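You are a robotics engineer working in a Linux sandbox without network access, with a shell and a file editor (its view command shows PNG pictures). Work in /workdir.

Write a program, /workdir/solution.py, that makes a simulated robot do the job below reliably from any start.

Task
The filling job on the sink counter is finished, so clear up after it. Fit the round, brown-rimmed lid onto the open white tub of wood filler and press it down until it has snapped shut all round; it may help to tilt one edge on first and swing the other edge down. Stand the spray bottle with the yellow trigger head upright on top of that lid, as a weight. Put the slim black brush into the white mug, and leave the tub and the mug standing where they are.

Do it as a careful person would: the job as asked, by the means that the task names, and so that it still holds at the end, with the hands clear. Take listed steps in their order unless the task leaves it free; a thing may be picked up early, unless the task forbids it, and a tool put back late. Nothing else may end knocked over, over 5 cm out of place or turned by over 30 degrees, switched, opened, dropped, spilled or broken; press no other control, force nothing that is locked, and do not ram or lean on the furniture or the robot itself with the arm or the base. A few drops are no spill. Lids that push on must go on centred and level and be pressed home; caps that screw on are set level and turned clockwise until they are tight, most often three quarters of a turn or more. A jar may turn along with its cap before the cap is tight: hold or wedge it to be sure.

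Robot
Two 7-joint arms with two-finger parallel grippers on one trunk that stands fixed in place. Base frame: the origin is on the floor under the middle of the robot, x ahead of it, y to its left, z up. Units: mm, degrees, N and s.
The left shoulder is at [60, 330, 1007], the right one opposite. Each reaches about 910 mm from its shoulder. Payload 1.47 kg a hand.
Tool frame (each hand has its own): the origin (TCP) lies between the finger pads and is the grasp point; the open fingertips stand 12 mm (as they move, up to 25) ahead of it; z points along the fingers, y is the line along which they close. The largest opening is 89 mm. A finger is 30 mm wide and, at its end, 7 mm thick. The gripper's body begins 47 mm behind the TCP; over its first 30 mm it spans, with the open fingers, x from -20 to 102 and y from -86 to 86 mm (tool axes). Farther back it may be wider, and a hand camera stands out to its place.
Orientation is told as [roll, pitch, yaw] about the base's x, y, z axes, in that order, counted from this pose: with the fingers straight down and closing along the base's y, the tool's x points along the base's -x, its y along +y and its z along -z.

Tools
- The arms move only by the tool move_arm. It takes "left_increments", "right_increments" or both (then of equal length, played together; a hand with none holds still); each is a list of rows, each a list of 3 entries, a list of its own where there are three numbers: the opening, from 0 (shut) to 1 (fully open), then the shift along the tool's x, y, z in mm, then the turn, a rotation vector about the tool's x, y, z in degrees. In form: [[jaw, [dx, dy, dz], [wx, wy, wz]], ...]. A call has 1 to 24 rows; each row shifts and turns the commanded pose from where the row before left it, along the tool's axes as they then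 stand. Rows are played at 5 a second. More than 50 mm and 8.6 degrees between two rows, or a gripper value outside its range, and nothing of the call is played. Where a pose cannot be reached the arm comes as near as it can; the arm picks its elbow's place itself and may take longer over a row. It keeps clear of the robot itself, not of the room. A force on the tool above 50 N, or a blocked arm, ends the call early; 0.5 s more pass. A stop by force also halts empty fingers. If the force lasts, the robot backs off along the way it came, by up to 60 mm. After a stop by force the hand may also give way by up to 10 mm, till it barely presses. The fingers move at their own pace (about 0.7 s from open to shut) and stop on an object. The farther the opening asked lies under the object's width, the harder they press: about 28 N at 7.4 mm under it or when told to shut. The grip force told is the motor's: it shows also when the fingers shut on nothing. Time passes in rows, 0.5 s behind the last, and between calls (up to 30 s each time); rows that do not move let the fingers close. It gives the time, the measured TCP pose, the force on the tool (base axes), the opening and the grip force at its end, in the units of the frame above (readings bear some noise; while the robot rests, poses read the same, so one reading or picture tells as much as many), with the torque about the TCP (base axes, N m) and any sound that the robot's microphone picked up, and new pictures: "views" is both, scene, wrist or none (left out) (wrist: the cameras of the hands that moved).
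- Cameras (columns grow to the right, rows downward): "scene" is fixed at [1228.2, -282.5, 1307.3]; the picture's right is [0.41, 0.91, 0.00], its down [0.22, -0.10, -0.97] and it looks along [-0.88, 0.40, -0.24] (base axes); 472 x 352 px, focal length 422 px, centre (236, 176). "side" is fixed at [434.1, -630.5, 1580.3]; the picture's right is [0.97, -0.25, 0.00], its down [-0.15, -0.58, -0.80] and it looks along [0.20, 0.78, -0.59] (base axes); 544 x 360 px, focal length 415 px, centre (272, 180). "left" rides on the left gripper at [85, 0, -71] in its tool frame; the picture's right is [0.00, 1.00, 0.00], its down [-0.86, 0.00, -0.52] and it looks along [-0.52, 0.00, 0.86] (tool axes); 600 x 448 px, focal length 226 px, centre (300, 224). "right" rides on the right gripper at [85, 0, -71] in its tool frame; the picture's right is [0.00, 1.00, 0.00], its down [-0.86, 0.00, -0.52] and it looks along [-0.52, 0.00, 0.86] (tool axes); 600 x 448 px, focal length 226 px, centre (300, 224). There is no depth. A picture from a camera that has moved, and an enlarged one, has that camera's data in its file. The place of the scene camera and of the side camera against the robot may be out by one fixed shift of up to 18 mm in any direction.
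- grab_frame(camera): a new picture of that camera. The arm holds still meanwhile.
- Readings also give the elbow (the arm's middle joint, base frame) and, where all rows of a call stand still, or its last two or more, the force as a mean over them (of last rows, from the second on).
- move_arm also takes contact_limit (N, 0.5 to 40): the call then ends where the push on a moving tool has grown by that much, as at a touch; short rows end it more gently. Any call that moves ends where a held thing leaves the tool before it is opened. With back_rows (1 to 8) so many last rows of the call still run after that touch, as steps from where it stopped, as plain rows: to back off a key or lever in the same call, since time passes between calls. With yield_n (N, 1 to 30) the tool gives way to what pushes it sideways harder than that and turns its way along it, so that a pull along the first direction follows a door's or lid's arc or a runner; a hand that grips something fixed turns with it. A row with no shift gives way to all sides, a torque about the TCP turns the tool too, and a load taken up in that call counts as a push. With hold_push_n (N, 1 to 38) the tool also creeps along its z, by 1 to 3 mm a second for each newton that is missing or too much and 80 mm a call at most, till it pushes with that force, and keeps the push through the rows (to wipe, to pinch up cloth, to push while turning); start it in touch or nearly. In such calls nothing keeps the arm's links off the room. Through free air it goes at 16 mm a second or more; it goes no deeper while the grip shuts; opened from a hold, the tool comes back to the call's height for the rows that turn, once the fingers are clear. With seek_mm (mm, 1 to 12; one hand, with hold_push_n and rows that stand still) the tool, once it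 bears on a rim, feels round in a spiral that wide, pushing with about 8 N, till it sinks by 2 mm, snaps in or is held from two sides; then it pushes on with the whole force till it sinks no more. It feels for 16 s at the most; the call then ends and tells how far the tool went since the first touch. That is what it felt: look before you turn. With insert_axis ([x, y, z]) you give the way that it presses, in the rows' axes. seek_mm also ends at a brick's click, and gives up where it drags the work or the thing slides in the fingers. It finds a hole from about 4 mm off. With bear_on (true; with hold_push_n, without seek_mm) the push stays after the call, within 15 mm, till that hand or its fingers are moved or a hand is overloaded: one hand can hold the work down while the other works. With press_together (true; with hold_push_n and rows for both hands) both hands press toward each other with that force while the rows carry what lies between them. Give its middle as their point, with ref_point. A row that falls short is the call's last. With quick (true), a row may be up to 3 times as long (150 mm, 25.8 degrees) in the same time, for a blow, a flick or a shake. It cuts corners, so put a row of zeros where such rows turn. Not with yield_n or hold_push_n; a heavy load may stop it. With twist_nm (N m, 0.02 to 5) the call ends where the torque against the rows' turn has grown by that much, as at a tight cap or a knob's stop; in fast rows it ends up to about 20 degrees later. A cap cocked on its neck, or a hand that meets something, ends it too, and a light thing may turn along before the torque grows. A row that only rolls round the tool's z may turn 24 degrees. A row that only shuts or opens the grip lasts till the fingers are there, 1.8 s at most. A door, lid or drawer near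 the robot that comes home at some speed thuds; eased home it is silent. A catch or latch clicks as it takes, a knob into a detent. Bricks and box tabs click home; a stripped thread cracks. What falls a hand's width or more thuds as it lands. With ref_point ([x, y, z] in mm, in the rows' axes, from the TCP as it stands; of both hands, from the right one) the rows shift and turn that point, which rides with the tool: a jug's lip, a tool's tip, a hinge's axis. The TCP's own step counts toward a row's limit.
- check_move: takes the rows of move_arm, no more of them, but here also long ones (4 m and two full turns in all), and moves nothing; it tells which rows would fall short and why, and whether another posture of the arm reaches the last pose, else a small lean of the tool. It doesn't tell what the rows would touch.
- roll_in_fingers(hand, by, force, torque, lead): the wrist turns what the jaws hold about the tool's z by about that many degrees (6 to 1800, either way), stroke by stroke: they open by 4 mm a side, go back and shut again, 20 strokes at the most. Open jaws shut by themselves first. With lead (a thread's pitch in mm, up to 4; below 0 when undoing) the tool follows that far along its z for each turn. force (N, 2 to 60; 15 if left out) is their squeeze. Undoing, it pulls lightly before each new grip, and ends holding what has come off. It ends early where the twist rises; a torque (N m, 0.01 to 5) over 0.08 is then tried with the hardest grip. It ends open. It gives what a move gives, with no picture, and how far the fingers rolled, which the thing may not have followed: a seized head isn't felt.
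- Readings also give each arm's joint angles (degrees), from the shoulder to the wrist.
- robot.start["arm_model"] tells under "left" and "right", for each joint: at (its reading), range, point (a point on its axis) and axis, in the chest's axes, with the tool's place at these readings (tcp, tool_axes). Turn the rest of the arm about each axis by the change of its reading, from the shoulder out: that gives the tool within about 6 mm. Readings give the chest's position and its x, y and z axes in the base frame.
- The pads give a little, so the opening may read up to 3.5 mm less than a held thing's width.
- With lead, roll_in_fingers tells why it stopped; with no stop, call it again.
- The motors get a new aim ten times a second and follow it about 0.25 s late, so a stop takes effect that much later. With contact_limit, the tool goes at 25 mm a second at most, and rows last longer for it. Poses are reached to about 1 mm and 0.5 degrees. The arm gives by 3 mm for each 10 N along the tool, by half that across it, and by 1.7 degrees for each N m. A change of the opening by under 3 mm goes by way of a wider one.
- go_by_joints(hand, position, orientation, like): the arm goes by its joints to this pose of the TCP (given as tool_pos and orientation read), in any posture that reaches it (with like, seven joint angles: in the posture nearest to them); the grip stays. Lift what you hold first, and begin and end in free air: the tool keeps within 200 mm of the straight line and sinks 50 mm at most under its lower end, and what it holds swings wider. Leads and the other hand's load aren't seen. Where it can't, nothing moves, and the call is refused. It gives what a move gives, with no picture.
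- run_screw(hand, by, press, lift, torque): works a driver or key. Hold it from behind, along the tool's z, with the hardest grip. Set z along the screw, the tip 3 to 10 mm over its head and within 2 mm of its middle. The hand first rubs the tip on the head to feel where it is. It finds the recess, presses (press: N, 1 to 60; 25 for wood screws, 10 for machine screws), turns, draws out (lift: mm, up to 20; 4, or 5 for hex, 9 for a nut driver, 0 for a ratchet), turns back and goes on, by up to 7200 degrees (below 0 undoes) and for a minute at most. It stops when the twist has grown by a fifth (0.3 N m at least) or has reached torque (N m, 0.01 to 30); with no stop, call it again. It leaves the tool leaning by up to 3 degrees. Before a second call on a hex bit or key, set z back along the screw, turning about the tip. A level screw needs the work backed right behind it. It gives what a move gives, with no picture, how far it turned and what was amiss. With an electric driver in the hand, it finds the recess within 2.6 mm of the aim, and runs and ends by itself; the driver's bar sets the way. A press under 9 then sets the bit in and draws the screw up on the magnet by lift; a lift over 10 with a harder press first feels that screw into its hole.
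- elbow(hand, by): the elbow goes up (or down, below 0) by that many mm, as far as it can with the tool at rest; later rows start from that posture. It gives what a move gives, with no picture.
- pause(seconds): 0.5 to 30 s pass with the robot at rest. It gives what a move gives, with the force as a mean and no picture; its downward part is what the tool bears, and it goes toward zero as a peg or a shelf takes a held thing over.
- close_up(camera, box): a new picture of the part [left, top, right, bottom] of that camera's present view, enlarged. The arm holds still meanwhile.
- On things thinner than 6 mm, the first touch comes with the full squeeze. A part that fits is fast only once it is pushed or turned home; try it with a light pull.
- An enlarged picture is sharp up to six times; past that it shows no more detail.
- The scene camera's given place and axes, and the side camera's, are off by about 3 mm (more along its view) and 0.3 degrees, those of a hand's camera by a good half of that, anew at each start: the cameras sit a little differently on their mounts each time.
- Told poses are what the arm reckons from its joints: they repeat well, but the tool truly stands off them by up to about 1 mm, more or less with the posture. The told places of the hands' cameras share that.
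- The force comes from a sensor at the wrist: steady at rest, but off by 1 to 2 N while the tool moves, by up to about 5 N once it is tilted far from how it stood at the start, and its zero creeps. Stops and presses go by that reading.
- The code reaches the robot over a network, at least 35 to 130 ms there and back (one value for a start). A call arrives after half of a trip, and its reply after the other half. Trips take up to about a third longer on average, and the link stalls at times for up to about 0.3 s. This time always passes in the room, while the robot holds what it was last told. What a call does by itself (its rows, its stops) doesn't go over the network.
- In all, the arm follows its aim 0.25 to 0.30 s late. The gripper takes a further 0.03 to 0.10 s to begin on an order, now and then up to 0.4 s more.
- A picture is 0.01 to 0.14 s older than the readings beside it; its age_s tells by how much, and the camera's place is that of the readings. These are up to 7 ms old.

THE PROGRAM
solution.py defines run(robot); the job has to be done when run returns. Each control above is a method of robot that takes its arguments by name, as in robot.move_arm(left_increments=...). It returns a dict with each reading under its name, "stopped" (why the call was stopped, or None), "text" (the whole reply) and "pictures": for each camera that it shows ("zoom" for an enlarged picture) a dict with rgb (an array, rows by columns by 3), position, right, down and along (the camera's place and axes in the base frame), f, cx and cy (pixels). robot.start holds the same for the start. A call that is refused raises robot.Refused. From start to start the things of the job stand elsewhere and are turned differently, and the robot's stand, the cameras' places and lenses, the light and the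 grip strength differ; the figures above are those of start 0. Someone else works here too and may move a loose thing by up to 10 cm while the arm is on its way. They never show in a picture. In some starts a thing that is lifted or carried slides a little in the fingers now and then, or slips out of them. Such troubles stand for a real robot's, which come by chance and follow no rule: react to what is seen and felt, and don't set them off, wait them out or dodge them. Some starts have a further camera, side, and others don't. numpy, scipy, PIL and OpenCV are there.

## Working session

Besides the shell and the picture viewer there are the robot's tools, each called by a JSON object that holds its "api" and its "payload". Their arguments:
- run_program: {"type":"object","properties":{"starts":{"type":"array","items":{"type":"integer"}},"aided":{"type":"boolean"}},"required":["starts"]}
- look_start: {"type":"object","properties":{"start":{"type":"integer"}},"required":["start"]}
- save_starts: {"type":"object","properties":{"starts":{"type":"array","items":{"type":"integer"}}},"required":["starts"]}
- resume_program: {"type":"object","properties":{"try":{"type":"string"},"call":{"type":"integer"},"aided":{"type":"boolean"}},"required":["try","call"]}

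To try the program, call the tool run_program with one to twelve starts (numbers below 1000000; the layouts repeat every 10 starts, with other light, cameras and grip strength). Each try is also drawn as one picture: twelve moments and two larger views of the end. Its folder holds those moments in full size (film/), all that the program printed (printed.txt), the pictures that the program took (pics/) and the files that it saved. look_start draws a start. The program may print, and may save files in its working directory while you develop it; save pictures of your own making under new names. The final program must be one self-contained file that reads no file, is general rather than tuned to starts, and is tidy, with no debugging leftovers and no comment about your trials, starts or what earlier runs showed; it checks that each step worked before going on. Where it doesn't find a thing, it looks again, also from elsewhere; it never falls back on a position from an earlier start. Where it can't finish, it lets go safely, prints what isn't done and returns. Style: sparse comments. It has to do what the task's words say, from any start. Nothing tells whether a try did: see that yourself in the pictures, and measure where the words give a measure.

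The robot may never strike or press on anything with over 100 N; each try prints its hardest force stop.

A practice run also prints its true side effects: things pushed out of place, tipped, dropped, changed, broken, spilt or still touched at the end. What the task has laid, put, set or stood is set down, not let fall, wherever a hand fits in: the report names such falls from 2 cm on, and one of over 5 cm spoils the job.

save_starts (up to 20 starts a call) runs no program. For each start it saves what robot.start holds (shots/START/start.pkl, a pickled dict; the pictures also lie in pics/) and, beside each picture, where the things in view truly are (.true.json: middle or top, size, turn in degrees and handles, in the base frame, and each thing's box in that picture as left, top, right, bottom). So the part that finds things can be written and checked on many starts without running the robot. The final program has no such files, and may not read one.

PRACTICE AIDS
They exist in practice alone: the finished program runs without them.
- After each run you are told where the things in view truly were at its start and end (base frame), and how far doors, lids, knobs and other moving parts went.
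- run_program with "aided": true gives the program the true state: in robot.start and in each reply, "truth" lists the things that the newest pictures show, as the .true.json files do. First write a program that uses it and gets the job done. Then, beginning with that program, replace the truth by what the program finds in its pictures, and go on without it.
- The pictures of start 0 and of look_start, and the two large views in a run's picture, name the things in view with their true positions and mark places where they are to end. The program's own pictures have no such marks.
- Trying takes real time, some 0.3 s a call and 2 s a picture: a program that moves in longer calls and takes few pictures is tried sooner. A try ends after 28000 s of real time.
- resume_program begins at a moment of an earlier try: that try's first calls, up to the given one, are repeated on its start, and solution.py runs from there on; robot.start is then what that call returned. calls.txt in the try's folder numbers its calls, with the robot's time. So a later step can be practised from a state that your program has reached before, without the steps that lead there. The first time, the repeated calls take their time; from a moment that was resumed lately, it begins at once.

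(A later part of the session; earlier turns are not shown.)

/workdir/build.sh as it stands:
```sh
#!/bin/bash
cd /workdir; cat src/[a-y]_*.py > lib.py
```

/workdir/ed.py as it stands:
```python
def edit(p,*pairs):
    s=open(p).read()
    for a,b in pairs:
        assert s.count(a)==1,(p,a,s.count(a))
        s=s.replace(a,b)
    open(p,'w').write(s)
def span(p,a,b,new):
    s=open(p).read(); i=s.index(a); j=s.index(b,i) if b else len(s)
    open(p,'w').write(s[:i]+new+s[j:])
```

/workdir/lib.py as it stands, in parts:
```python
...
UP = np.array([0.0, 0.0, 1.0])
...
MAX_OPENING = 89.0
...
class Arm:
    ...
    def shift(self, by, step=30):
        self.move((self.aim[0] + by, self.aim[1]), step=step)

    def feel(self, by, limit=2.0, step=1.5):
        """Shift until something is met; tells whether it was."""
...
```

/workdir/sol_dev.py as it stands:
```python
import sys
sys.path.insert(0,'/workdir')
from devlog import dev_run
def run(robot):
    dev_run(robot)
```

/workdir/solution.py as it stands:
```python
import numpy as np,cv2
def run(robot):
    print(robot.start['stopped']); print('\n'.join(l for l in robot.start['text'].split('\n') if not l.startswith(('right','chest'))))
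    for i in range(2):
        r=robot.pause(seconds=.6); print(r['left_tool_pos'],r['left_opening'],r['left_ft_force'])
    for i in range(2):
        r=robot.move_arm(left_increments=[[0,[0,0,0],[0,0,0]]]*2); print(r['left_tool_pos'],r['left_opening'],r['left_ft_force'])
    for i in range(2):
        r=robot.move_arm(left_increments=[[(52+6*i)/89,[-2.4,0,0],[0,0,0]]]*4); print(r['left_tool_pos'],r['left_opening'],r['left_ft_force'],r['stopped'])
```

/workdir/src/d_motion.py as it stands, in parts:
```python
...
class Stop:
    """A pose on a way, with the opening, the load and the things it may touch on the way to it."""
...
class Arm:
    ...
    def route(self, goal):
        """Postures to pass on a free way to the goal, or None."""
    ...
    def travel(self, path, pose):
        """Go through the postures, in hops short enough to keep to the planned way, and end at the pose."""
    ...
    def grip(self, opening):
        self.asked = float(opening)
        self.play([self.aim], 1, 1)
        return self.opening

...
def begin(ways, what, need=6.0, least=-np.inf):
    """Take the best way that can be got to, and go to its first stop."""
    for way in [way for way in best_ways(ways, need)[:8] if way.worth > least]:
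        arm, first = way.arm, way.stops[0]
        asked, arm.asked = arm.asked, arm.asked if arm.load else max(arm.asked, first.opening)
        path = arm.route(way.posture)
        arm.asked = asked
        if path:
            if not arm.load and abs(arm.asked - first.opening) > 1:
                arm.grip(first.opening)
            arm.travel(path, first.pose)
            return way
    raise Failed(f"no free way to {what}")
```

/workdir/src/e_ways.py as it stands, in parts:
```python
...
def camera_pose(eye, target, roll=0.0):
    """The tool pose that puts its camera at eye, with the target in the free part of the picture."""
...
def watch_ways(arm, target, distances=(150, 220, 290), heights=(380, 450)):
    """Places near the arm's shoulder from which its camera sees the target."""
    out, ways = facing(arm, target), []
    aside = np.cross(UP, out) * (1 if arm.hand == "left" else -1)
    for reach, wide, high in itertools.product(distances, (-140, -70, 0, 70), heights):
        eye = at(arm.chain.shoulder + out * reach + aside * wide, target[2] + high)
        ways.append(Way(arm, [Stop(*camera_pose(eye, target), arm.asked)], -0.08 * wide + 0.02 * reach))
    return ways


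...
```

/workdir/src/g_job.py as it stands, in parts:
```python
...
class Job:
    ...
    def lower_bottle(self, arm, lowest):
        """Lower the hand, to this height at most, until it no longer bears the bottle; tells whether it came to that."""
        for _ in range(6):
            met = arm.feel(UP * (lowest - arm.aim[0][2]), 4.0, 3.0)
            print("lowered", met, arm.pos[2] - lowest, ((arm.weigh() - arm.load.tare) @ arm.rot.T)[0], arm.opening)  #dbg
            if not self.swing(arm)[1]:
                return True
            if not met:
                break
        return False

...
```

View /workdir/pics/m.png

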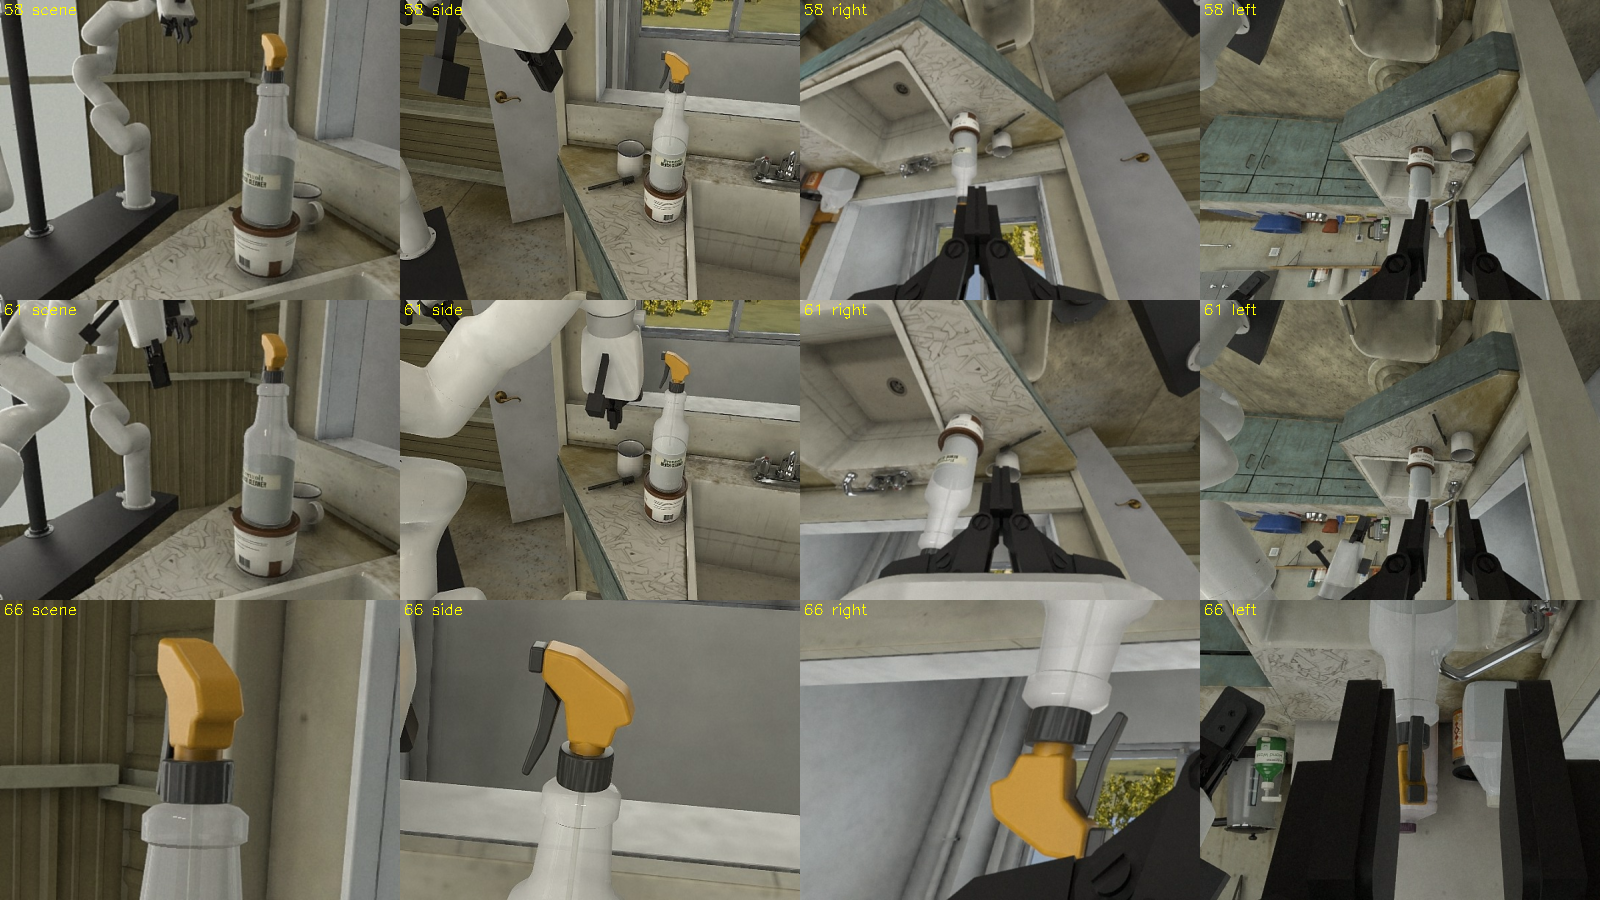

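```bash
cd /workdir && export OMP_NUM_THREADS=1 && python - <<'E'
from ed import *
edit('src/d_motion.py',("""        asked, arm.asked = arm.asked, arm.asked if arm.load else max(arm.asked, first.opening)
        path = arm.route(way.posture)
        arm.asked = asked
        if path:
            if not arm.load and abs(arm.asked - first.opening) > 1:
                arm.grip(first.opening)
            arm.travel(path, first.pose)
            return way
""","""        if not arm.load and first.opening < arm.asked - 1:
            arm.grip(first.opening)
        path = arm.route(way.posture)
        if path:
            arm.travel(path, first.pose)
            if not arm.load and first.opening > arm.asked + 1:
                arm.grip(first.opening)
            return way
"""))
edit('src/e_ways.py',("from which its camera sees the target.","from which its camera sees the target, and above it between the open fingers."),
("Stop(*camera_pose(eye, target), arm.asked)","Stop(*camera_pose(eye, target), MAX_OPENING)"))
E
./build.sh; cp sol_dev.py solution.py; rm -rf src_bak3; cp -r src src_bak3; rm -rf runs/00* runs/01[0-4]* runs/01[6-9]* runs/02[0-1]*; df -h /workdir | tail -1
```

```text
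/dev/vda        252G  5.7G   76G   7% /
```

{"api": "run_program", "payload": {"starts": [56,59,101,105,60,61,62,63,64,65,66,67], "aided": true}}

```text
start 56: the program ran to its end; ended at 2098 s after 1878 calls; force stops 0; side effects: none; picture: runs/051_start56/film.png
truly, at the start (base frame, mm): wood filler tub middle [654.0, -139.0, 990.0], turned -31.0 degrees; spray bottle of green cleaner middle [630.0, 169.0, 1064.0], turned -45.0 degrees; lid middle [546.0, -249.0, 950.0], turned -45.0 degrees; black detail brush middle [584.0, -13.0, 949.0], turned 62.0 degrees; enamel mug middle [771.0, -32.0, 985.0], turned 100.0 degrees; spray trigger middle [610.0, 190.0, 1196.0], turned to -0.0 degrees (shut 0.0, open 18.0); spray head middle [625.0, 175.0, 1100.0], turned -45.0 degrees
truly, at the end (base frame, mm): wood filler tub middle [653.0, -138.0, 990.0], turned -31.0 degrees; spray bottle of green cleaner middle [638.0, 111.0, 1064.0], turned -49.0 degrees; lid middle [653.0, -138.0, 1033.0], turned -46.0 degrees; black detail brush middle [839.0, -54.0, 1017.0], turned -7.0 degrees; enamel mug middle [775.0, -27.0, 985.0], turned 106.0 degrees; spray trigger middle [619.0, 133.0, 1196.0], turned to -0.0 degrees (shut 0.0, open 18.0); spray head middle [633.0, 117.0, 1100.0], turned -49.0 degrees
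truly, parts that move: spray trigger turns from 0 (shut) to 18 (open) degrees: -0 at the start, -0 to -0 on the way, -0 at the end; swing spout turns from -35 (shut) to 70 (open) degrees: 0 at the start, 0 to 0 on the way, 0 at the end; hot tap turns from 0 (shut) to 85 (open) degrees: 0 at the start, 0 to 0 on the way, 0 at the end; cold tap turns from 0 (shut) to 85 (open) degrees: 0 at the start, 0 to 0 on the way, 0 at the end
351s #285 the bottle has slid in the fingers
543s #455 the bottle did not come to stand on the lid
617s #528 the bottle was moved
773s #673 the bottle did not come to stand on the lid
965s #842 the bottle did not come to stand on the lid
1154s #1010 the bottle did not come to stand on the lid
1354s #1180 the bottle did not come to stand on the lid
1552s #1348 the bottle did not come to stand on the lid
1692s #1507 the brush is not seen in the mug
1830s #1613 the brush was moved
1960s #1737 the brush is nowhere to be seen
2096s #1865 the brush is nowhere to be seen
2096s #1877 Not done: standing the bottle on the lid.
2096s #1877 Not done: putting the brush into the mug.
end 2096s 1877 calls

start 59: the program ran to its end; ended at 1758 s after 1467 calls; force stops 0; side effects: none; picture: runs/051_start59/film.png
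truly, at the start (base frame, mm): wood filler tub middle [625.0, -143.0, 990.0], turned 166.0 degrees; spray bottle of green cleaner middle [578.0, 181.0, 1064.0], turned -45.0 degrees; lid middle [496.0, -240.0, 950.0], turned -45.0 degrees; black detail brush middle [570.0, 19.0, 949.0], turned 65.0 degrees; enamel mug middle [728.0, 4.0, 985.0], turned 118.0 degrees; spray trigger middle [557.0, 201.0, 1196.0], turned to -0.0 degrees (shut 0.0, open 18.0); spray head middle [572.0, 186.0, 1100.0], turned -45.0 degrees
truly, at the end (base frame, mm): wood filler tub middle [621.0, -140.0, 990.0], turned 165.0 degrees; spray bottle of green cleaner middle [519.0, 116.0, 1064.0], turned -71.0 degrees; lid middle [621.0, -140.0, 1033.0], turned -44.0 degrees; black detail brush middle [762.0, -2.0, 1012.0], turned -179.0 degrees; enamel mug middle [728.0, 4.0, 985.0], turned 118.0 degrees; spray trigger middle [510.0, 143.0, 1196.0], turned to -0.0 degrees (shut 0.0, open 18.0); spray head middle [517.0, 123.0, 1100.0], turned -71.0 degrees
truly, parts that move: spray trigger turns from 0 (shut) to 18 (open) degrees: -0 at the start, -0 to -0 on the way, -0 at the end; swing spout turns from -35 (shut) to 70 (open) degrees: 0 at the start, 0 to 0 on the way, 0 at the end; hot tap turns from 0 (shut) to 85 (open) degrees: 0 at the start, 0 to 0 on the way, 0 at the end; cold tap turns from 0 (shut) to 85 (open) degrees: 0 at the start, 0 to 0 on the way, 0 at the end
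442s #349 the bottle did not come to stand on the lid
643s #517 the bottle did not come to stand on the lid
846s #686 the bottle did not come to stand on the lid
1058s #855 the bottle did not come to stand on the lid
1273s #1026 the bottle did not come to stand on the lid
1482s #1196 the bottle did not come to stand on the lid
1574s #1281 the bottle has slid in the fingers
1646s #1359 the bottle has slid in the fingers
1757s #1466 Not done: standing the bottle on the lid.
end 1757s 1466 calls

start 101: the program ran to its end; ended at 630 s after 679 calls; force stops 0; side effects: none; picture: runs/051_start101/film.png
truly, at the start (base frame, mm): wood filler tub middle [685.0, -175.0, 990.0], turned -144.0 degrees; spray bottle of green cleaner middle [617.0, 182.0, 1064.0], turned -45.0 degrees; lid middle [535.0, -238.0, 950.0], turned -45.0 degrees; black detail brush middle [571.0, -26.0, 949.0], turned 65.0 degrees; enamel mug middle [723.0, -1.0, 985.0], turned -45.0 degrees; spray trigger middle [597.0, 202.0, 1196.0], turned to -0.0 degrees (shut 0.0, open 18.0); spray head middle [612.0, 187.0, 1100.0], turned -45.0 degrees
truly, at the end (base frame, mm): wood filler tub middle [677.0, -169.0, 990.0], turned -143.0 degrees; spray bottle of green cleaner middle [678.0, -164.0, 1157.0], turned -52.0 degrees; lid middle [677.0, -169.0, 1033.0], turned -45.0 degrees; black detail brush middle [540.0, -70.0, 952.0], turned 52.0 degrees; enamel mug middle [723.0, -1.0, 985.0], turned -45.0 degrees; spray trigger middle [660.0, -142.0, 1289.0], turned to -0.0 degrees (shut 0.0, open 18.0); spray head middle [673.0, -158.0, 1193.0], turned -52.0 degrees
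truly, parts that move: spray trigger turns from 0 (shut) to 18 (open) degrees: -0 at the start, -0 to -0 on the way, -0 at the end; swing spout turns from -35 (shut) to 70 (open) degrees: 0 at the start, 0 to 0 on the way, 0 at the end; hot tap turns from 0 (shut) to 85 (open) degrees: 0 at the start, 0 to 0 on the way, 0 at the end; cold tap turns from 0 (shut) to 85 (open) degrees: 0 at the start, 0 to 0 on the way, 0 at the end
417s #354 the brush slipped out of the fingers
464s #408 the brush slipped out of the fingers
498s #453 the brush was moved
524s #491 the brush was moved
541s #521 the brush was moved
556s #559 the brush was moved
577s #597 the brush was moved
622s #656 the brush did not come between the fingers
627s #679 Not done: putting the brush into the mug.
end 627s 679 calls

start 105: the program ran to its end; ended at 1650 s after 1443 calls; force stops 0; side effects: none; picture: runs/051_start105/film.png
truly, at the start (base frame, mm): wood filler tub middle [662.0, -138.0, 990.0], turned -45.0 degrees; spray bottle of green cleaner middle [624.0, 175.0, 1064.0], turned -45.0 degrees; lid middle [542.0, -244.0, 950.0], turned -45.0 degrees; black detail brush middle [548.0, 50.0, 949.0], turned -175.0 degrees; enamel mug middle [768.0, -23.0, 985.0], turned 89.0 degrees; spray trigger middle [604.0, 195.0, 1196.0], turned to -0.0 degrees (shut 0.0, open 18.0); spray head middle [619.0, 180.0, 1100.0], turned -45.0 degrees
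truly, at the end (base frame, mm): wood filler tub middle [662.0, -138.0, 990.0], turned -45.0 degrees; spray bottle of green cleaner middle [652.0, 106.0, 1064.0], turned -49.0 degrees; lid middle [662.0, -138.0, 1033.0], turned -44.0 degrees; black detail brush middle [778.0, -55.0, 1001.0], turned -64.0 degrees; enamel mug middle [769.0, -22.0, 985.0], turned 89.0 degrees; spray trigger middle [633.0, 128.0, 1196.0], turned to -0.0 degrees (shut 0.0, open 18.0); spray head middle [647.0, 112.0, 1100.0], turned -49.0 degrees
truly, parts that move: spray trigger turns from 0 (shut) to 18 (open) degrees: -0 at the start, -0 to -0 on the way, -0 at the end; swing spout turns from -35 (shut) to 70 (open) degrees: 0 at the start, 0 to 0 on the way, 0 at the end; hot tap turns from 0 (shut) to 85 (open) degrees: 0 at the start, 0 to 0 on the way, 0 at the end; cold tap turns from 0 (shut) to 85 (open) degrees: 0 at the start, 0 to 0 on the way, 0 at the end
380s #320 the bottle did not come to stand on the lid
514s #442 the bottle has slid in the fingers
588s #516 the bottle was moved
743s #659 the bottle did not come to stand on the lid
936s #827 the bottle did not come to stand on the lid
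1133s #998 the bottle did not come to stand on the lid
1327s #1169 the bottle did not come to stand on the lid
1517s #1337 the bottle did not come to stand on the lid
1649s #1442 Not done: standing the bottle on the lid.
end 1649s 1442 calls

start 60: the program ran to its end; ended at 1630 s after 1457 calls; force stops 0; side effects: none; picture: runs/051_start60/film.png
truly, at the start (base frame, mm): wood filler tub middle [685.0, -110.0, 990.0], turned 163.0 degrees; spray bottle of green cleaner middle [663.0, 207.0, 1064.0], turned -45.0 degrees; lid middle [581.0, -213.0, 950.0], turned -45.0 degrees; black detail brush middle [638.0, 60.0, 949.0], turned -123.0 degrees; enamel mug middle [768.0, 24.0, 985.0], turned -45.0 degrees; spray trigger middle [642.0, 228.0, 1196.0], turned to -0.0 degrees (shut 0.0, open 18.0); spray head middle [657.0, 213.0, 1100.0], turned -45.0 degrees
truly, at the end (base frame, mm): wood filler tub middle [684.0, -109.0, 990.0], turned 164.0 degrees; spray bottle of green cleaner middle [610.0, 140.0, 1064.0], turned -96.0 degrees; lid middle [684.0, -109.0, 1033.0], turned -46.0 degrees; black detail brush middle [776.0, 42.0, 1002.0], turned 31.0 degrees; enamel mug middle [768.0, 24.0, 985.0], turned -45.0 degrees; spray trigger middle [613.0, 168.0, 1196.0], turned to -0.0 degrees (shut 0.0, open 18.0); spray head middle [611.0, 147.0, 1100.0], turned -96.0 degrees
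truly, parts that move: spray trigger turns from 0 (shut) to 18 (open) degrees: -0 at the start, -0 to -0 on the way, -0 at the end; swing spout turns from -35 (shut) to 70 (open) degrees: 0 at the start, 0 to 0 on the way, 0 at the end; hot tap turns from 0 (shut) to 85 (open) degrees: 0 at the start, 0 to 0 on the way, 0 at the end; cold tap turns from 0 (shut) to 85 (open) degrees: 0 at the start, 0 to 0 on the way, 0 at the end
350s #299 the bottle did not come to stand on the lid
541s #470 the bottle did not come to stand on the lid
642s #566 the bottle has slid in the fingers
838s #746 the bottle did not come to stand on the lid
1030s #914 the bottle did not come to stand on the lid
1142s #1010 the left hand did not get there (out of reach)
1335s #1181 the bottle did not come to stand on the lid
1525s #1351 the bottle did not come to stand on the lid
1630s #1455 Not done: standing the bottle on the lid.
end 1630s 1455 calls

start 61: the program ran to its end; ended at 1961 s after 1597 calls; force stops 0; side effects: none; picture: runs/051_start61/film.png
truly, at the start (base frame, mm): wood filler tub middle [685.0, -175.0, 990.0], turned -144.0 degrees; spray bottle of green cleaner middle [617.0, 182.0, 1064.0], turned -45.0 degrees; lid middle [535.0, -238.0, 950.0], turned -45.0 degrees; black detail brush middle [571.0, -26.0, 949.0], turned 65.0 degrees; enamel mug middle [723.0, -1.0, 985.0], turned -45.0 degrees; spray trigger middle [597.0, 202.0, 1196.0], turned to -0.0 degrees (shut 0.0, open 18.0); spray head middle [612.0, 187.0, 1100.0], turned -45.0 degrees
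truly, at the end (base frame, mm): wood filler tub middle [684.0, -174.0, 990.0], turned -143.0 degrees; spray bottle of green cleaner middle [630.0, 98.0, 1064.0], turned -49.0 degrees; lid middle [684.0, -174.0, 1033.0], turned -45.0 degrees; black detail brush middle [729.0, 18.0, 1005.0], turned 178.0 degrees; enamel mug middle [722.0, -2.0, 985.0], turned -45.0 degrees; spray trigger middle [611.0, 120.0, 1196.0], turned to -0.0 degrees (shut 0.0, open 18.0); spray head middle [625.0, 104.0, 1100.0], turned -49.0 degrees
truly, parts that move: spray trigger turns from 0 (shut) to 18 (open) degrees: -0 at the start, -0 to -0 on the way, -0 at the end; swing spout turns from -35 (shut) to 70 (open) degrees: 0 at the start, 0 to 0 on the way, 0 at the end; hot tap turns from 0 (shut) to 85 (open) degrees: 0 at the start, 0 to 0 on the way, 0 at the end; cold tap turns from 0 (shut) to 85 (open) degrees: 0 at the start, 0 to 0 on the way, 0 at the end
382s #295 the bottle did not come to stand on the lid
432s #323 the right hand did not get there (out of reach)
607s #471 the bottle did not come to stand on the lid
813s #643 the bottle did not come to stand on the lid
1014s #812 the bottle did not come to stand on the lid
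1222s #983 the bottle did not come to stand on the lid
1430s #1151 the bottle did not come to stand on the lid
1636s #1320 the bottle did not come to stand on the lid
1849s #1490 the bottle did not come to stand on the lid
1960s #1593 Not done: standing the bottle on the lid.
end 1960s 1593 calls

start 62: the program ran to its end; ended at 1856 s after 1601 calls; force stops 0; side effects: none; picture: runs/051_start62/film.png
truly, at the start (base frame, mm): wood filler tub middle [664.0, -128.0, 990.0], turned 20.0 degrees; spray bottle of green cleaner middle [611.0, 188.0, 1064.0], turned -45.0 degrees; lid middle [529.0, -232.0, 950.0], turned -45.0 degrees; black detail brush middle [567.0, 45.0, 949.0], turned 87.0 degrees; enamel mug middle [716.0, 5.0, 985.0], turned -45.0 degrees; spray trigger middle [590.0, 209.0, 1196.0], turned to -0.0 degrees (shut 0.0, open 18.0); spray head middle [606.0, 193.0, 1100.0], turned -45.0 degrees
truly, at the end (base frame, mm): wood filler tub middle [663.0, -127.0, 990.0], turned 20.0 degrees; spray bottle of green cleaner middle [633.0, 131.0, 1064.0], turned -47.0 degrees; lid middle [663.0, -127.0, 1033.0], turned -47.0 degrees; black detail brush middle [723.0, 25.0, 1005.0], turned 178.0 degrees; enamel mug middle [716.0, 5.0, 985.0], turned -45.0 degrees; spray trigger middle [613.0, 152.0, 1196.0], turned to -0.0 degrees (shut 0.0, open 18.0); spray head middle [627.0, 137.0, 1100.0], turned -47.0 degrees
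truly, parts that move: spray trigger turns from 0 (shut) to 18 (open) degrees: -0 at the start, -0 to -0 on the way, -0 at the end; swing spout turns from -35 (shut) to 70 (open) degrees: 0 at the start, 0 to 0 on the way, 0 at the end; hot tap turns from 0 (shut) to 85 (open) degrees: 0 at the start, 0 to 0 on the way, 0 at the end; cold tap turns from 0 (shut) to 85 (open) degrees: 0 at the start, 0 to 0 on the way, 0 at the end
374s #310 the bottle did not come to stand on the lid
571s #481 the bottle did not come to stand on the lid
761s #650 the bottle did not come to stand on the lid
964s #821 the bottle did not come to stand on the lid
1160s #990 the bottle did not come to stand on the lid
1359s #1159 the bottle did not come to stand on the lid
1557s #1327 the bottle did not come to stand on the lid
1748s #1494 the bottle did not come to stand on the lid
1855s #1600 Not done: standing the bottle on the lid.
end 1855s 1600 calls

start 63: the program ran to its end; ended at 1954 s after 1656 calls; force stops 0; side effects: none; picture: runs/051_start63/film.png
truly, at the start (base frame, mm): wood filler tub middle [624.0, -172.0, 990.0], turned 120.0 degrees; spray bottle of green cleaner middle [572.0, 175.0, 1064.0], turned -45.0 degrees; lid middle [490.0, -245.0, 950.0], turned -45.0 degrees; black detail brush middle [549.0, 35.0, 949.0], turned -92.0 degrees; enamel mug middle [740.0, -36.0, 985.0], turned 87.0 degrees; spray trigger middle [552.0, 195.0, 1196.0], turned to -0.0 degrees (shut 0.0, open 18.0); spray head middle [567.0, 180.0, 1100.0], turned -45.0 degrees
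truly, at the end (base frame, mm): wood filler tub middle [617.0, -168.0, 990.0], turned 120.0 degrees; spray bottle of green cleaner middle [620.0, 134.0, 1064.0], turned -17.0 degrees; lid middle [617.0, -168.0, 1033.0], turned -42.0 degrees; black detail brush middle [760.0, -52.0, 1002.0], turned -8.0 degrees; enamel mug middle [740.0, -36.0, 985.0], turned 87.0 degrees; spray trigger middle [592.0, 142.0, 1196.0], turned to -0.0 degrees (shut 0.0, open 18.0); spray head middle [613.0, 136.0, 1100.0], turned -17.0 degrees
truly, parts that move: spray trigger turns from 0 (shut) to 18 (open) degrees: -0 at the start, -0 to -0 on the way, -0 at the end; swing spout turns from -35 (shut) to 70 (open) degrees: 0 at the start, 0 to 0 on the way, 0 at the end; hot tap turns from 0 (shut) to 85 (open) degrees: 0 at the start, 0 to 0 on the way, 0 at the end; cold tap turns from 0 (shut) to 85 (open) degrees: 0 at the start, 0 to 0 on the way, 0 at the end
416s #343 the bottle did not come to stand on the lid
616s #514 the bottle did not come to stand on the lid
817s #687 the bottle did not come to stand on the lid
1021s #860 the bottle did not come to stand on the lid
1227s #1034 the bottle did not come to stand on the lid
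1426s #1204 the bottle did not come to stand on the lid
1626s #1375 the bottle did not come to stand on the lid
1833s #1549 the bottle did not come to stand on the lid
1953s #1656 Not done: standing the bottle on the lid.
end 1953s 1656 calls

start 64: the program ran to its end; ended at 1602 s after 1393 calls; force stops 0; side effects: none; picture: runs/051_start64/film.png
truly, at the start (base frame, mm): wood filler tub middle [420.0, -569.0, 990.0], turned -90.0 degrees; spray bottle of green cleaner middle [615.0, -320.0, 1064.0], turned -90.0 degrees; lid middle [260.0, -559.0, 950.0], turned -90.0 degrees; black detail brush middle [438.0, -374.0, 949.0], turned 101.0 degrees; enamel mug middle [560.0, -524.0, 985.0], turned -90.0 degrees; spray head middle [615.0, -312.0, 1100.0], turned -90.0 degrees; spray trigger middle [615.0, -291.0, 1196.0], turned to -0.0 degrees (shut 0.0, open 18.0)
truly, at the end (base frame, mm): wood filler tub middle [420.0, -569.0, 990.0], turned -90.0 degrees; spray bottle of green cleaner middle [559.0, -401.0, 1064.0], turned -87.0 degrees; lid middle [420.0, -569.0, 1034.0], turned -90.0 degrees; black detail brush middle [550.0, -501.0, 1007.0], turned 122.0 degrees; enamel mug middle [561.0, -526.0, 985.0], turned -90.0 degrees; spray head middle [559.0, -393.0, 1100.0], turned -87.0 degrees; spray trigger middle [558.0, -372.0, 1196.0], turned to -0.0 degrees (shut 0.0, open 18.0)
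truly, parts that move: spray trigger turns from 0 (shut) to 18 (open) degrees: -0 at the start, -0 to -0 on the way, -0 at the end; swing spout turns from -35 (shut) to 70 (open) degrees: 0 at the start, 0 to 0 on the way, 0 at the end; hot tap turns from 0 (shut) to 85 (open) degrees: 0 at the start, 0 to 0 on the way, 0 at the end; cold tap turns from 0 (shut) to 85 (open) degrees: 0 at the start, 0 to 0 on the way, 0 at the end
280s #224 the bottle has slid in the fingers
483s #391 the bottle did not come to stand on the lid
673s #560 the bottle did not come to stand on the lid
869s #729 the bottle did not come to stand on the lid
1064s #898 the bottle did not come to stand on the lid
1160s #988 the bottle has slid in the fingers
1268s #1081 the bottle has slid in the fingers
1463s #1251 the bottle did not come to stand on the lid
1534s #1317 the brush was moved
1601s #1391 Not done: standing the bottle on the lid.
end 1601s 1391 calls

start 65: the program ran to its end; ended at 1869 s after 1601 calls; force stops 0; side effects: none; picture: runs/051_start65/film.png
truly, at the start (base frame, mm): wood filler tub middle [662.0, -139.0, 990.0], turned -45.0 degrees; spray bottle of green cleaner middle [624.0, 175.0, 1064.0], turned -45.0 degrees; lid middle [542.0, -245.0, 950.0], turned -45.0 degrees; black detail brush middle [548.0, 50.0, 949.0], turned -175.0 degrees; enamel mug middle [768.0, -23.0, 985.0], turned 89.0 degrees; spray trigger middle [604.0, 195.0, 1196.0], turned to -0.0 degrees (shut 0.0, open 18.0); spray head middle [619.0, 180.0, 1100.0], turned -45.0 degrees
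truly, at the end (base frame, mm): wood filler tub middle [661.0, -137.0, 990.0], turned -46.0 degrees; spray bottle of green cleaner middle [669.0, 104.0, 1064.0], turned -50.0 degrees; lid middle [661.0, -137.0, 1033.0], turned -47.0 degrees; black detail brush middle [777.0, -56.0, 1001.0], turned -59.0 degrees; enamel mug middle [767.0, -23.0, 985.0], turned 89.0 degrees; spray trigger middle [651.0, 126.0, 1196.0], turned to -0.0 degrees (shut 0.0, open 18.0); spray head middle [664.0, 109.0, 1100.0], turned -50.0 degrees
truly, parts that move: spray trigger turns from 0 (shut) to 18 (open) degrees: -0 at the start, -0 to -0 on the way, -0 at the end; swing spout turns from -35 (shut) to 70 (open) degrees: 0 at the start, 0 to 0 on the way, 0 at the end; hot tap turns from 0 (shut) to 85 (open) degrees: 0 at the start, 0 to 0 on the way, 0 at the end; cold tap turns from 0 (shut) to 85 (open) degrees: 0 at the start, 0 to 0 on the way, 0 at the end
378s #312 the bottle did not come to stand on the lid
575s #484 the bottle did not come to stand on the lid
769s #654 the bottle did not come to stand on the lid
961s #823 the bottle did not come to stand on the lid
1155s #992 the bottle did not come to stand on the lid
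1348s #1161 the bottle did not come to stand on the lid
1541s #1328 the bottle did not come to stand on the lid
1734s #1493 the bottle did not come to stand on the lid
1868s #1601 Not done: standing the bottle on the lid.
end 1868s 1601 calls

start 66: the program ran to its end; ended at 1806 s after 1569 calls; force stops 0; side effects: none; picture: runs/051_start66/film.png
truly, at the start (base frame, mm): wood filler tub middle [654.0, -139.0, 990.0], turned -31.0 degrees; spray bottle of green cleaner middle [630.0, 169.0, 1064.0], turned -45.0 degrees; lid middle [546.0, -249.0, 950.0], turned -45.0 degrees; black detail brush middle [584.0, -13.0, 949.0], turned 62.0 degrees; enamel mug middle [771.0, -32.0, 985.0], turned 100.0 degrees; spray trigger middle [610.0, 189.0, 1196.0], turned to -0.0 degrees (shut 0.0, open 18.0); spray head middle [625.0, 174.0, 1100.0], turned -45.0 degrees
truly, at the end (base frame, mm): wood filler tub middle [651.0, -133.0, 990.0], turned -30.0 degrees; spray bottle of green cleaner middle [652.0, 112.0, 1064.0], turned -50.0 degrees; lid middle [651.0, -133.0, 1033.0], turned -46.0 degrees; black detail brush middle [786.0, -36.0, 1004.0], turned -161.0 degrees; enamel mug middle [771.0, -32.0, 985.0], turned 100.0 degrees; spray trigger middle [634.0, 134.0, 1196.0], turned to -0.0 degrees (shut 0.0, open 18.0); spray head middle [647.0, 117.0, 1100.0], turned -50.0 degrees
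truly, parts that move: spray trigger turns from 0 (shut) to 18 (open) degrees: -0 at the start, -0 to -0 on the way, -0 at the end; swing spout turns from -35 (shut) to 70 (open) degrees: 0 at the start, 0 to 0 on the way, 0 at the end; hot tap turns from 0 (shut) to 85 (open) degrees: 0 at the start, 0 to 0 on the way, 0 at the end; cold tap turns from 0 (shut) to 85 (open) degrees: 0 at the start, 0 to 0 on the way, 0 at the end
420s #348 the bottle did not come to stand on the lid
620s #519 the bottle did not come to stand on the lid
815s #689 the bottle did not come to stand on the lid
1005s #855 the bottle did not come to stand on the lid
1204s #1025 the bottle did not come to stand on the lid
1406s #1196 the bottle did not come to stand on the lid
1502s #1283 the bottle has slid in the fingers
1686s #1447 the bottle did not come to stand on the lid
1805s #1568 Not done: standing the bottle on the lid.
end 1805s 1568 calls

start 67: the program ran to its end; ended at 1640 s after 1422 calls; force stops 0; side effects: none; picture: runs/051_start67/film.png
truly, at the start (base frame, mm): wood filler tub middle [714.0, -143.0, 990.0], turned 45.0 degrees; spray bottle of green cleaner middle [695.0, 175.0, 1064.0], turned -45.0 degrees; lid middle [613.0, -245.0, 950.0], turned -45.0 degrees; black detail brush middle [658.0, -60.0, 949.0], turned 51.0 degrees; enamel mug middle [774.0, 27.0, 985.0], turned -42.0 degrees; spray trigger middle [675.0, 195.0, 1196.0], turned to -0.0 degrees (shut 0.0, open 18.0); spray head middle [690.0, 180.0, 1100.0], turned -45.0 degrees
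truly, at the end (base frame, mm): wood filler tub middle [713.0, -143.0, 990.0], turned 44.0 degrees; spray bottle of green cleaner middle [671.0, 90.0, 1064.0], turned -37.0 degrees; lid middle [713.0, -143.0, 1033.0], turned -48.0 degrees; black detail brush middle [751.0, 19.0, 1017.0], turned 69.0 degrees; enamel mug middle [775.0, 28.0, 985.0], turned -43.0 degrees; spray trigger middle [648.0, 107.0, 1196.0], turned to -0.0 degrees (shut 0.0, open 18.0); spray head middle [665.0, 95.0, 1100.0], turned -37.0 degrees
truly, parts that move: spray trigger turns from 0 (shut) to 18 (open) degrees: -0 at the start, -0 to -0 on the way, -0 at the end; swing spout turns from -35 (shut) to 70 (open) degrees: 0 at the start, 0 to 0 on the way, 0 at the end; hot tap turns from 0 (shut) to 85 (open) degrees: 0 at the start, 0 to 0 on the way, 0 at the end; cold tap turns from 0 (shut) to 85 (open) degrees: 0 at the start, 0 to 0 on the way, 0 at the end
381s #307 the bottle did not come to stand on the lid
581s #478 the bottle did not come to stand on the lid
653s #551 the bottle has slid in the fingers
841s #721 the bottle did not come to stand on the lid
924s #801 the right hand did not get there (out of reach)
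1127s #970 the bottle did not come to stand on the lid
1332s #1140 the bottle did not come to stand on the lid
1520s #1308 the bottle did not come to stand on the lid
1639s #1421 Not done: standing the bottle on the lid.
end 1639s 1421 calls
```

```bash
cd /workdir; grep -h "lowered" runs/051_start62/log.txt | head -16 | sed -E 's/ +/ /g'; echo; grep -h "lowered" runs/051_start101/log.txt | head -8| sed -E 's/ +/ /g'; echo;  grep -h "lowered" runs/051_start67/log.txt | head -8| sed -E 's/ +/ /g'
```

```text
>> 290s #243 lowered True 9.300046682510356 [-0.1 0.5 -5.5] 50.9
>> 294s #246 lowered True 9.200046682510447 [ 0.1 0.3 -5. ] 50.9
>> 297s #249 lowered True 9.200046682510447 [ 0.3 0.8 -4.8] 50.9
>> 300s #252 lowered True 9.300046682510356 [-0. 0.6 -4.7] 50.9
>> 304s #255 lowered True 9.300046682510356 [-0.2 0.8 -5. ] 50.9
>> 307s #258 lowered True 9.300046682510356 [-0.1 0.7 -4.6] 50.9
>> 322s #268 lowered True 9.10004668251031 [ 0.3 0.3 -4.5] 50.9
>> 325s #271 lowered True 9.10004668251031 [-0.1 0.9 -4.5] 50.9
>> 328s #274 lowered True 9.10004668251031 [ 0.1 0.5 -4.6] 50.9
>> 332s #277 lowered True 9.10004668251031 [-0.2 0.8 -4.7] 50.9
>> 335s #280 lowered True 9.200046682510447 [-0.1 0.7 -4.9] 50.9
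>> 339s #283 lowered True 9.200046682510447 [-0.1 1.1 -4.3] 50.9
>> 353s #293 lowered True 9.200046682510447 [ 0.1 0.5 -4.6] 50.9
>> 357s #296 lowered True 9.200046682510447 [ 0.1 0.4 -4.3] 50.9
>> 360s #299 lowered True 9.200046682510447 [-0.2 0.7 -4.7] 50.9
>> 363s #302 lowered True 9.300046682510356 [-0. 0.4 -4.5] 50.9

>> 350s #285 lowered True 24.599993570139304 [ 0.4 -0.2 -3.7] 45.3
>> 354s #288 lowered True 24.599993570139304 [ 0.6 -0.3 -3.7] 45.3
>> 357s #291 lowered True 24.499993570139168 [ 0.3 -0.6 -2.9] 45.3
>> 361s #294 lowered True 24.499993570139168 [ 0.6 -0.5 -2.8] 45.3
>> 364s #297 lowered True 24.499993570139168 [ 0.2 -0.8 -2.8] 45.3
>> 368s #300 lowered True 24.499993570139168 [ 0.3 -0.7 -2.6] 45.0

>> 295s #240 lowered True 11.199971539806484 [ 0.4 -0.6 -3.5] 49.1
>> 299s #243 lowered True 11.099971539806347 [ 0.4 0.1 -3.6] 49.1
>> 302s #246 lowered True 10.899971539806302 [ 0.2 0.4 -4. ] 49.1
>> 306s #249 lowered True 10.899971539806302 [ 0.2 0.4 -4.2] 49.1
>> 310s #252 lowered True 10.899971539806302 [-0. 0.2 -4. ] 49.1
>> 313s #255 lowered True 10.899971539806302 [ 0.1 0.2 -4.1] 49.1
>> 327s #265 lowered True 10.999971539806438 [-0.1 -0.6 -4. ] 49.1
>> 331s #268 lowered True 10.899971539806302 [ 0.3 0.3 -4.1] 49.1
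```

```bash
cd /workdir && export OMP_NUM_THREADS=1 && python - <<'E'
from ed import *
edit('src/g_job.py',("""            met = arm.feel(UP * (lowest - arm.aim[0][2]), 4.0, 3.0)
""","""            met = arm.feel(UP * (lowest - arm.aim[0][2]), 4.0, 3.0)
            arm.shift(-UP * 1.5)
"""),("""            if not met:
                break
        return False""","""            if arm.aim[0][2] < lowest:
                break
        return False"""),("met = arm.feel(UP * (lowest","arm.feel(UP * (lowest"),("""print("lowered", met, ""","""print("lowered", """))
E
./build.sh; sed -n '/#1348/,/#1620/p' runs/051_start56/log.txt | sed -E 's/ +/ /g' | cut -c1-175 | grep -v "lowered\|swing" | sed -n '8,32p'; echo;  sed -n '/brush (1/,$p' runs/051_start101/log.txt | sed -E 's/ +/ /g' | cut -c1-175 | grep "brush" | head -50
```

```text
 1618s #1411 L122 brush 16 [580.6 -10.9 949.4] moved 0 merit 1.66 sc94/100 ri77/87 le67/90 si12/12 err [ 4.2 2. -0.6] yaw 0 0.4s
 1623s #1418 L123 brush 16 [580.5 -10.8 949.4] moved 0 merit 1.14 sc63/75 ri65/80 le55/78 si0/0 err [ 4.1 2.1 -0.6] yaw 0 0.6s
>> 1623s #1418 brush (1, 118, 0, 0, -1) right [ 0.6 -0.4 1.1]
 1636s #1427 L124 held_brush -0.04 0 [17.5 1.3 51.3]
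 1636s #1430 L125 mug 16 [781.9 -41.9 944.7] moved 7 merit 0.99 sc0/0 le64/73 si84/93 err [ 2.8 -0.5 -0.3] 0.1s
 1636s #1434 L126 mug 130 [780.1 -40.8 944.7] moved 7 merit 1.03 sc0/0 ri4/5 le65/72 si84/93 err [ 1. 0.6 -0.3] 0.3s
 1636s #1437 L127 mug 16 [781.8 -41.8 944.7] moved 2 merit 0.99 sc0/0 le66/72 si82/93 err [ 2.6 -0.4 -0.3] 0.1s
>> 1645s #1439 in mug True [ 6.1 0. 16.2] 9.2
 1645s #1443 L128 mug 16 [783. -40.6 944.7] moved 2 merit 0.48 sc0/18 ri0/2 le33/48 si46/50 err [ 3.8 0.8 -0.3] 0.1s
 1645s #1447 L129 mug 130 [783.5 -40.9 944.7] moved 2 merit 0.51 sc4/20 ri0/2 le35/48 si46/50 err [ 4.3 0.5 -0.3] 0.3s
 1645s #1451 L130 mug 16 [780.5 -41.5 944.7] moved 3 merit 0.52 sc0/0 ri2/2 le36/50 si44/50 err [ 1.3 -0.1 -0.3] 0.2s
 1657s #1461 L131 mug 16 [783.3 -42.9 944.7] moved 2 merit 1.40 sc0/0 ri67/80 le66/74 si80/93 err [ 4.2 -1.5 -0.3] 0.2s
 1657s #1465 L132 brush_in_mug False 0.22
 1662s #1471 L133 brush_in_mug False 0.42
 1668s #1478 L134 brush_in_mug False 0.22
 1672s #1484 L135 brush_in_mug False 0.39
 1678s #1492 L136 brush_in_mug False 0.22
 1685s #1500 L137 brush_in_mug False 0.22
 1690s #1506 L138 brush_in_mug False 0.22
>> 1692s #1507 the brush is not seen in the mug
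 1692s #1511 L139 tub 16 [ 657.8 -140.4 944.7] moved 2 merit 0.87 sc65/70 ri29/38 le36/44 si17/50 err [ 4.8 -2.4 -0.3] 0.2s
 1692s #1515 L140 mug 16 [784.1 -43.1 944.7] moved 1 merit 1.45 sc0/0 ri74/84 le64/66 si80/93 err [ 4.9 -1.7 -0.3] 0.1s
 1692s #1519 L141 bottle 16 [642.5 111. 944.7] moved 0 merit 1.52 sc79/100 ri60/100 le56/100 si75/100 err [ 4.5 -0. -0.3] 0.2s
 1692s #1523 L142 mug 16 [783.9 -43.1 944.7] moved 0 merit 1.49 sc0/0 ri76/84 le63/68 si82/93 err [ 4.8 -1.6 -0.3] 0.1s
 1692s #1527 L143 brush_in_mug False 0.22

>> 407s #349 brush (1, 136, 15, 0, -1) right [-0.1 0. -0.1]
>> 417s #354 the brush slipped out of the fingers
 422s #377 L45 brush_in_mug False 0.14
 422s #381 L46 brush 380 [558.1 -30.8 949.8] moved 57 merit 2.44 sc48/48 ri100/100 le100/100 si100/100 err [-1.3 4.2 -0.2] yaw 1 12.0s
 422s #385 L47 brush 16 [558.2 -31.2 949.8] moved 0 merit 1.89 sc28/48 ri87/100 le80/100 si96/100 err [-1.2 3.8 -0.2] yaw 1 0.5s
 445s #391 L48 brush 16 [558.7 -32.9 949.8] moved 2 merit 1.18 sc26/48 ri71/87 le82/100 si12/12 err [-0.6 2.2 -0.2] yaw 1 0.5s
 448s #396 L49 brush 16 [559.2 -33.4 949.8] moved 1 merit 1.03 sc26/48 ri71/87 le74/95 si0/0 err [-0.2 1.6 -0.2] yaw 1 0.3s
 454s #403 L50 brush 16 [558.8 -33.8 949.8] moved 1 merit 0.84 sc16/19 ri66/87 le54/73 si0/0 err [-0.5 1.2 -0.2] yaw 1 0.8s
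>> 454s #403 brush (1, 136, 15, 0, -1) right [-0.2 -0.3 -0.2]
>> 464s #408 the brush slipped out of the fingers
 469s #430 L55 brush_in_mug False 0.13
 469s #434 L56 brush 380 [537.3 -70.5 949.8] moved 24 merit 1.28 sc39/78 ri73/100 le53/100 si74/100 err [ 4.8 -2. -0.2] yaw 1 tilt 90 15.6s
 469s #438 L57 brush 16 [535.8 -68.7 949.8] moved 2 merit 0.96 sc21/78 ri60/100 le52/100 si73/100 err [ 3.3 -0.1 -0.2] yaw 1 tilt 90 0.4s
 498s #445 L58 brush 16 [537.5 -72.7 949.8] moved 4 merit 0.47 sc21/78 ri56/87 le45/100 si4/7 err [ 5. -4.1 -0.2] yaw 1 tilt 90 0.5s
 498s #449 L59 brush 130 [567. -35.4 949.8] moved 46 merit 0.41 sc14/53 ri74/100 le25/100 si0/0 err [34.5 33.2 -0.2] BAD yaw -178 tilt 90 3.6s
 498s #453 L60 brush 16 [563.5 -40.8 949.8] moved 6 merit 0.37 sc17/58 ri68/100 le28/100 si0/0 err [31. 27.7 -0.2] BAD yaw -178 tilt 90 0.4s
>> 498s #453 the brush was moved
 508s #476 L65 brush 16 [554. -53. 949.8] moved 15 merit 0.91 sc28/63 ri59/100 le38/100 si72/100 err [21.5 15.6 -0.2] BAD yaw -179 tilt 90 0.4s
 508s #480 L66 brush 130 [535.4 -70.3 949.8] moved 41 merit 1.07 sc30/78 ri58/100 le58/100 si73/100 err [ 2.9 -1.7 -0.2] yaw 1 tilt 90 4.3s
 508s #484 L67 brush 16 [536.1 -69.1 949.8] moved 1 merit 1.03 sc20/78 ri60/100 le59/100 si73/100 err [ 3.6 -0.5 -0.2] yaw 1 tilt 90 0.4s
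 524s #491 L68 brush 16 [539.1 -72.7 949.8] moved 5 merit 0.56 sc34/78 ri64/100 le39/100 si2/7 err [ 6.6 -4.1 -0.2] BAD yaw -179 tilt 90 0.3s
>> 524s #491 the brush was moved
 530s #514 L73 brush 16 [535.6 -69.9 949.8] moved 5 merit 0.96 sc21/78 ri54/100 le59/100 si73/100 err [ 3.1 -1.3 -0.2] yaw 1 tilt 90 0.4s
 541s #521 L74 brush 16 [539.8 -72. 949.8] moved 5 merit 0.60 sc34/78 ri69/100 le39/100 si2/7 err [ 7.3 -3.5 -0.2] BAD yaw -179 tilt 90 0.5s
>> 541s #521 the brush was moved
 546s #544 L79 brush 16 [536. -69.2 949.8] moved 5 merit 0.96 sc25/78 ri56/100 le55/100 si73/100 err [ 3.5 -0.7 -0.2] yaw 1 tilt 90 0.3s
 556s #551 L80 brush 16 [539.1 -72.8 949.8] moved 5 merit 0.53 sc30/78 ri62/100 le43/100 si2/7 err [ 6.6 -4.2 -0.2] BAD yaw -179 tilt 90 0.3s
 556s #555 L81 brush 130 [552.2 -53.3 949.8] moved 23 merit 0.41 sc17/68 ri68/100 le34/100 si0/0 err [19.7 15.3 -0.2] BAD yaw -178 tilt 90 3.0s
 556s #559 L82 brush 16 [541.4 -68.4 949.8] moved 19 merit 0.48 sc18/78 ri70/100 le40/100 si0/0 err [ 8.9 0.2 -0.2] BAD yaw -178 tilt 90 0.4s
>> 556s #559 the brush was moved
 566s #582 L87 brush 16 [536.1 -68.7 949.8] moved 5 merit 1.03 sc24/78 ri56/100 le62/100 si73/100 err [ 3.6 -0.2 -0.2] yaw 1 tilt 90 0.7s
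 577s #589 L88 brush 16 [538.5 -71. 949.8] moved 3 merit 0.43 sc29/78 ri56/87 le33/100 si4/7 err [ 6. -2.5 -0.2] yaw 1 tilt 90 0.5s
 577s #593 L89 brush 130 [568.8 -31.7 949.8] moved 49 merit 0.42 sc19/43 ri64/87 le25/100 si0/0 err [36.3 36.9 -0.2] BAD yaw 2 tilt 90 4.0s
 577s #597 L90 brush 16 [563.5 -41.2 949.8] moved 11 merit 0.34 sc11/58 ri68/100 le28/100 si0/0 err [31. 27.4 -0.2] BAD yaw -178 tilt 90 0.4s
>> 577s #597 the brush was moved
 588s #620 L95 brush 16 [554. -53.3 949.8] moved 15 merit 0.85 sc28/63 ri59/100 le33/100 si72/100 err [21.5 15.3 -0.2] BAD yaw -179 tilt 90 0.3s
 588s #624 L96 brush 130 [554.1 -52.8 949.8] moved 15 merit 1.05 sc35/63 ri66/100 le36/100 si75/100 err [21.6 15.8 -0.2] BAD yaw -179 tilt 90 3.8s
 588s #628 L97 brush 16 [552. -54.6 949.8] moved 3 merit 0.88 sc33/68 ri60/100 le31/100 si72/100 err [19.6 14. -0.2] BAD yaw -179 tilt 90 0.3s
 604s #635 L98 brush 16 [548.6 -59.3 949.8] moved 6 merit 1.04 sc29/70 ri68/87 le37/100 si74/100 err [16.1 9.2 -0.2] BAD yaw -178 tilt 90 0.7s
 607s #640 L99 brush 16 [549.5 -57.9 949.8] moved 2 merit 1.01 sc31/70 ri67/87 le32/90 si75/100 err [17. 10.6 -0.2] BAD yaw -178 tilt 90 0.6s
 612s #647 L100 brush 16 [553.5 -52.4 949.8] moved 9 merit 0.67 sc14/58 ri48/73 le28/70 si53/65 err [21. 16.2 -0.2] BAD yaw 2 tilt 90 0.5s
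 612s #651 L101 brush 130 [535.8 -71. 949.8] moved 17 merit 0.93 sc27/78 ri43/65 le42/75 si72/90 err [ 3.3 -2.4 -0.2] yaw 2 tilt 90 5.0s
 612s #655 L102 brush 16 [535.7 -71.6 949.8] moved 1 merit 0.80 sc19/78 ri42/63 le40/75 si67/90 err [ 3.2 -3.1 -0.2] yaw 2 tilt 90 0.3s
>> 622s #656 the brush did not come between the fingers
>> 627s #679 Not done: putting the brush into the mug.
```

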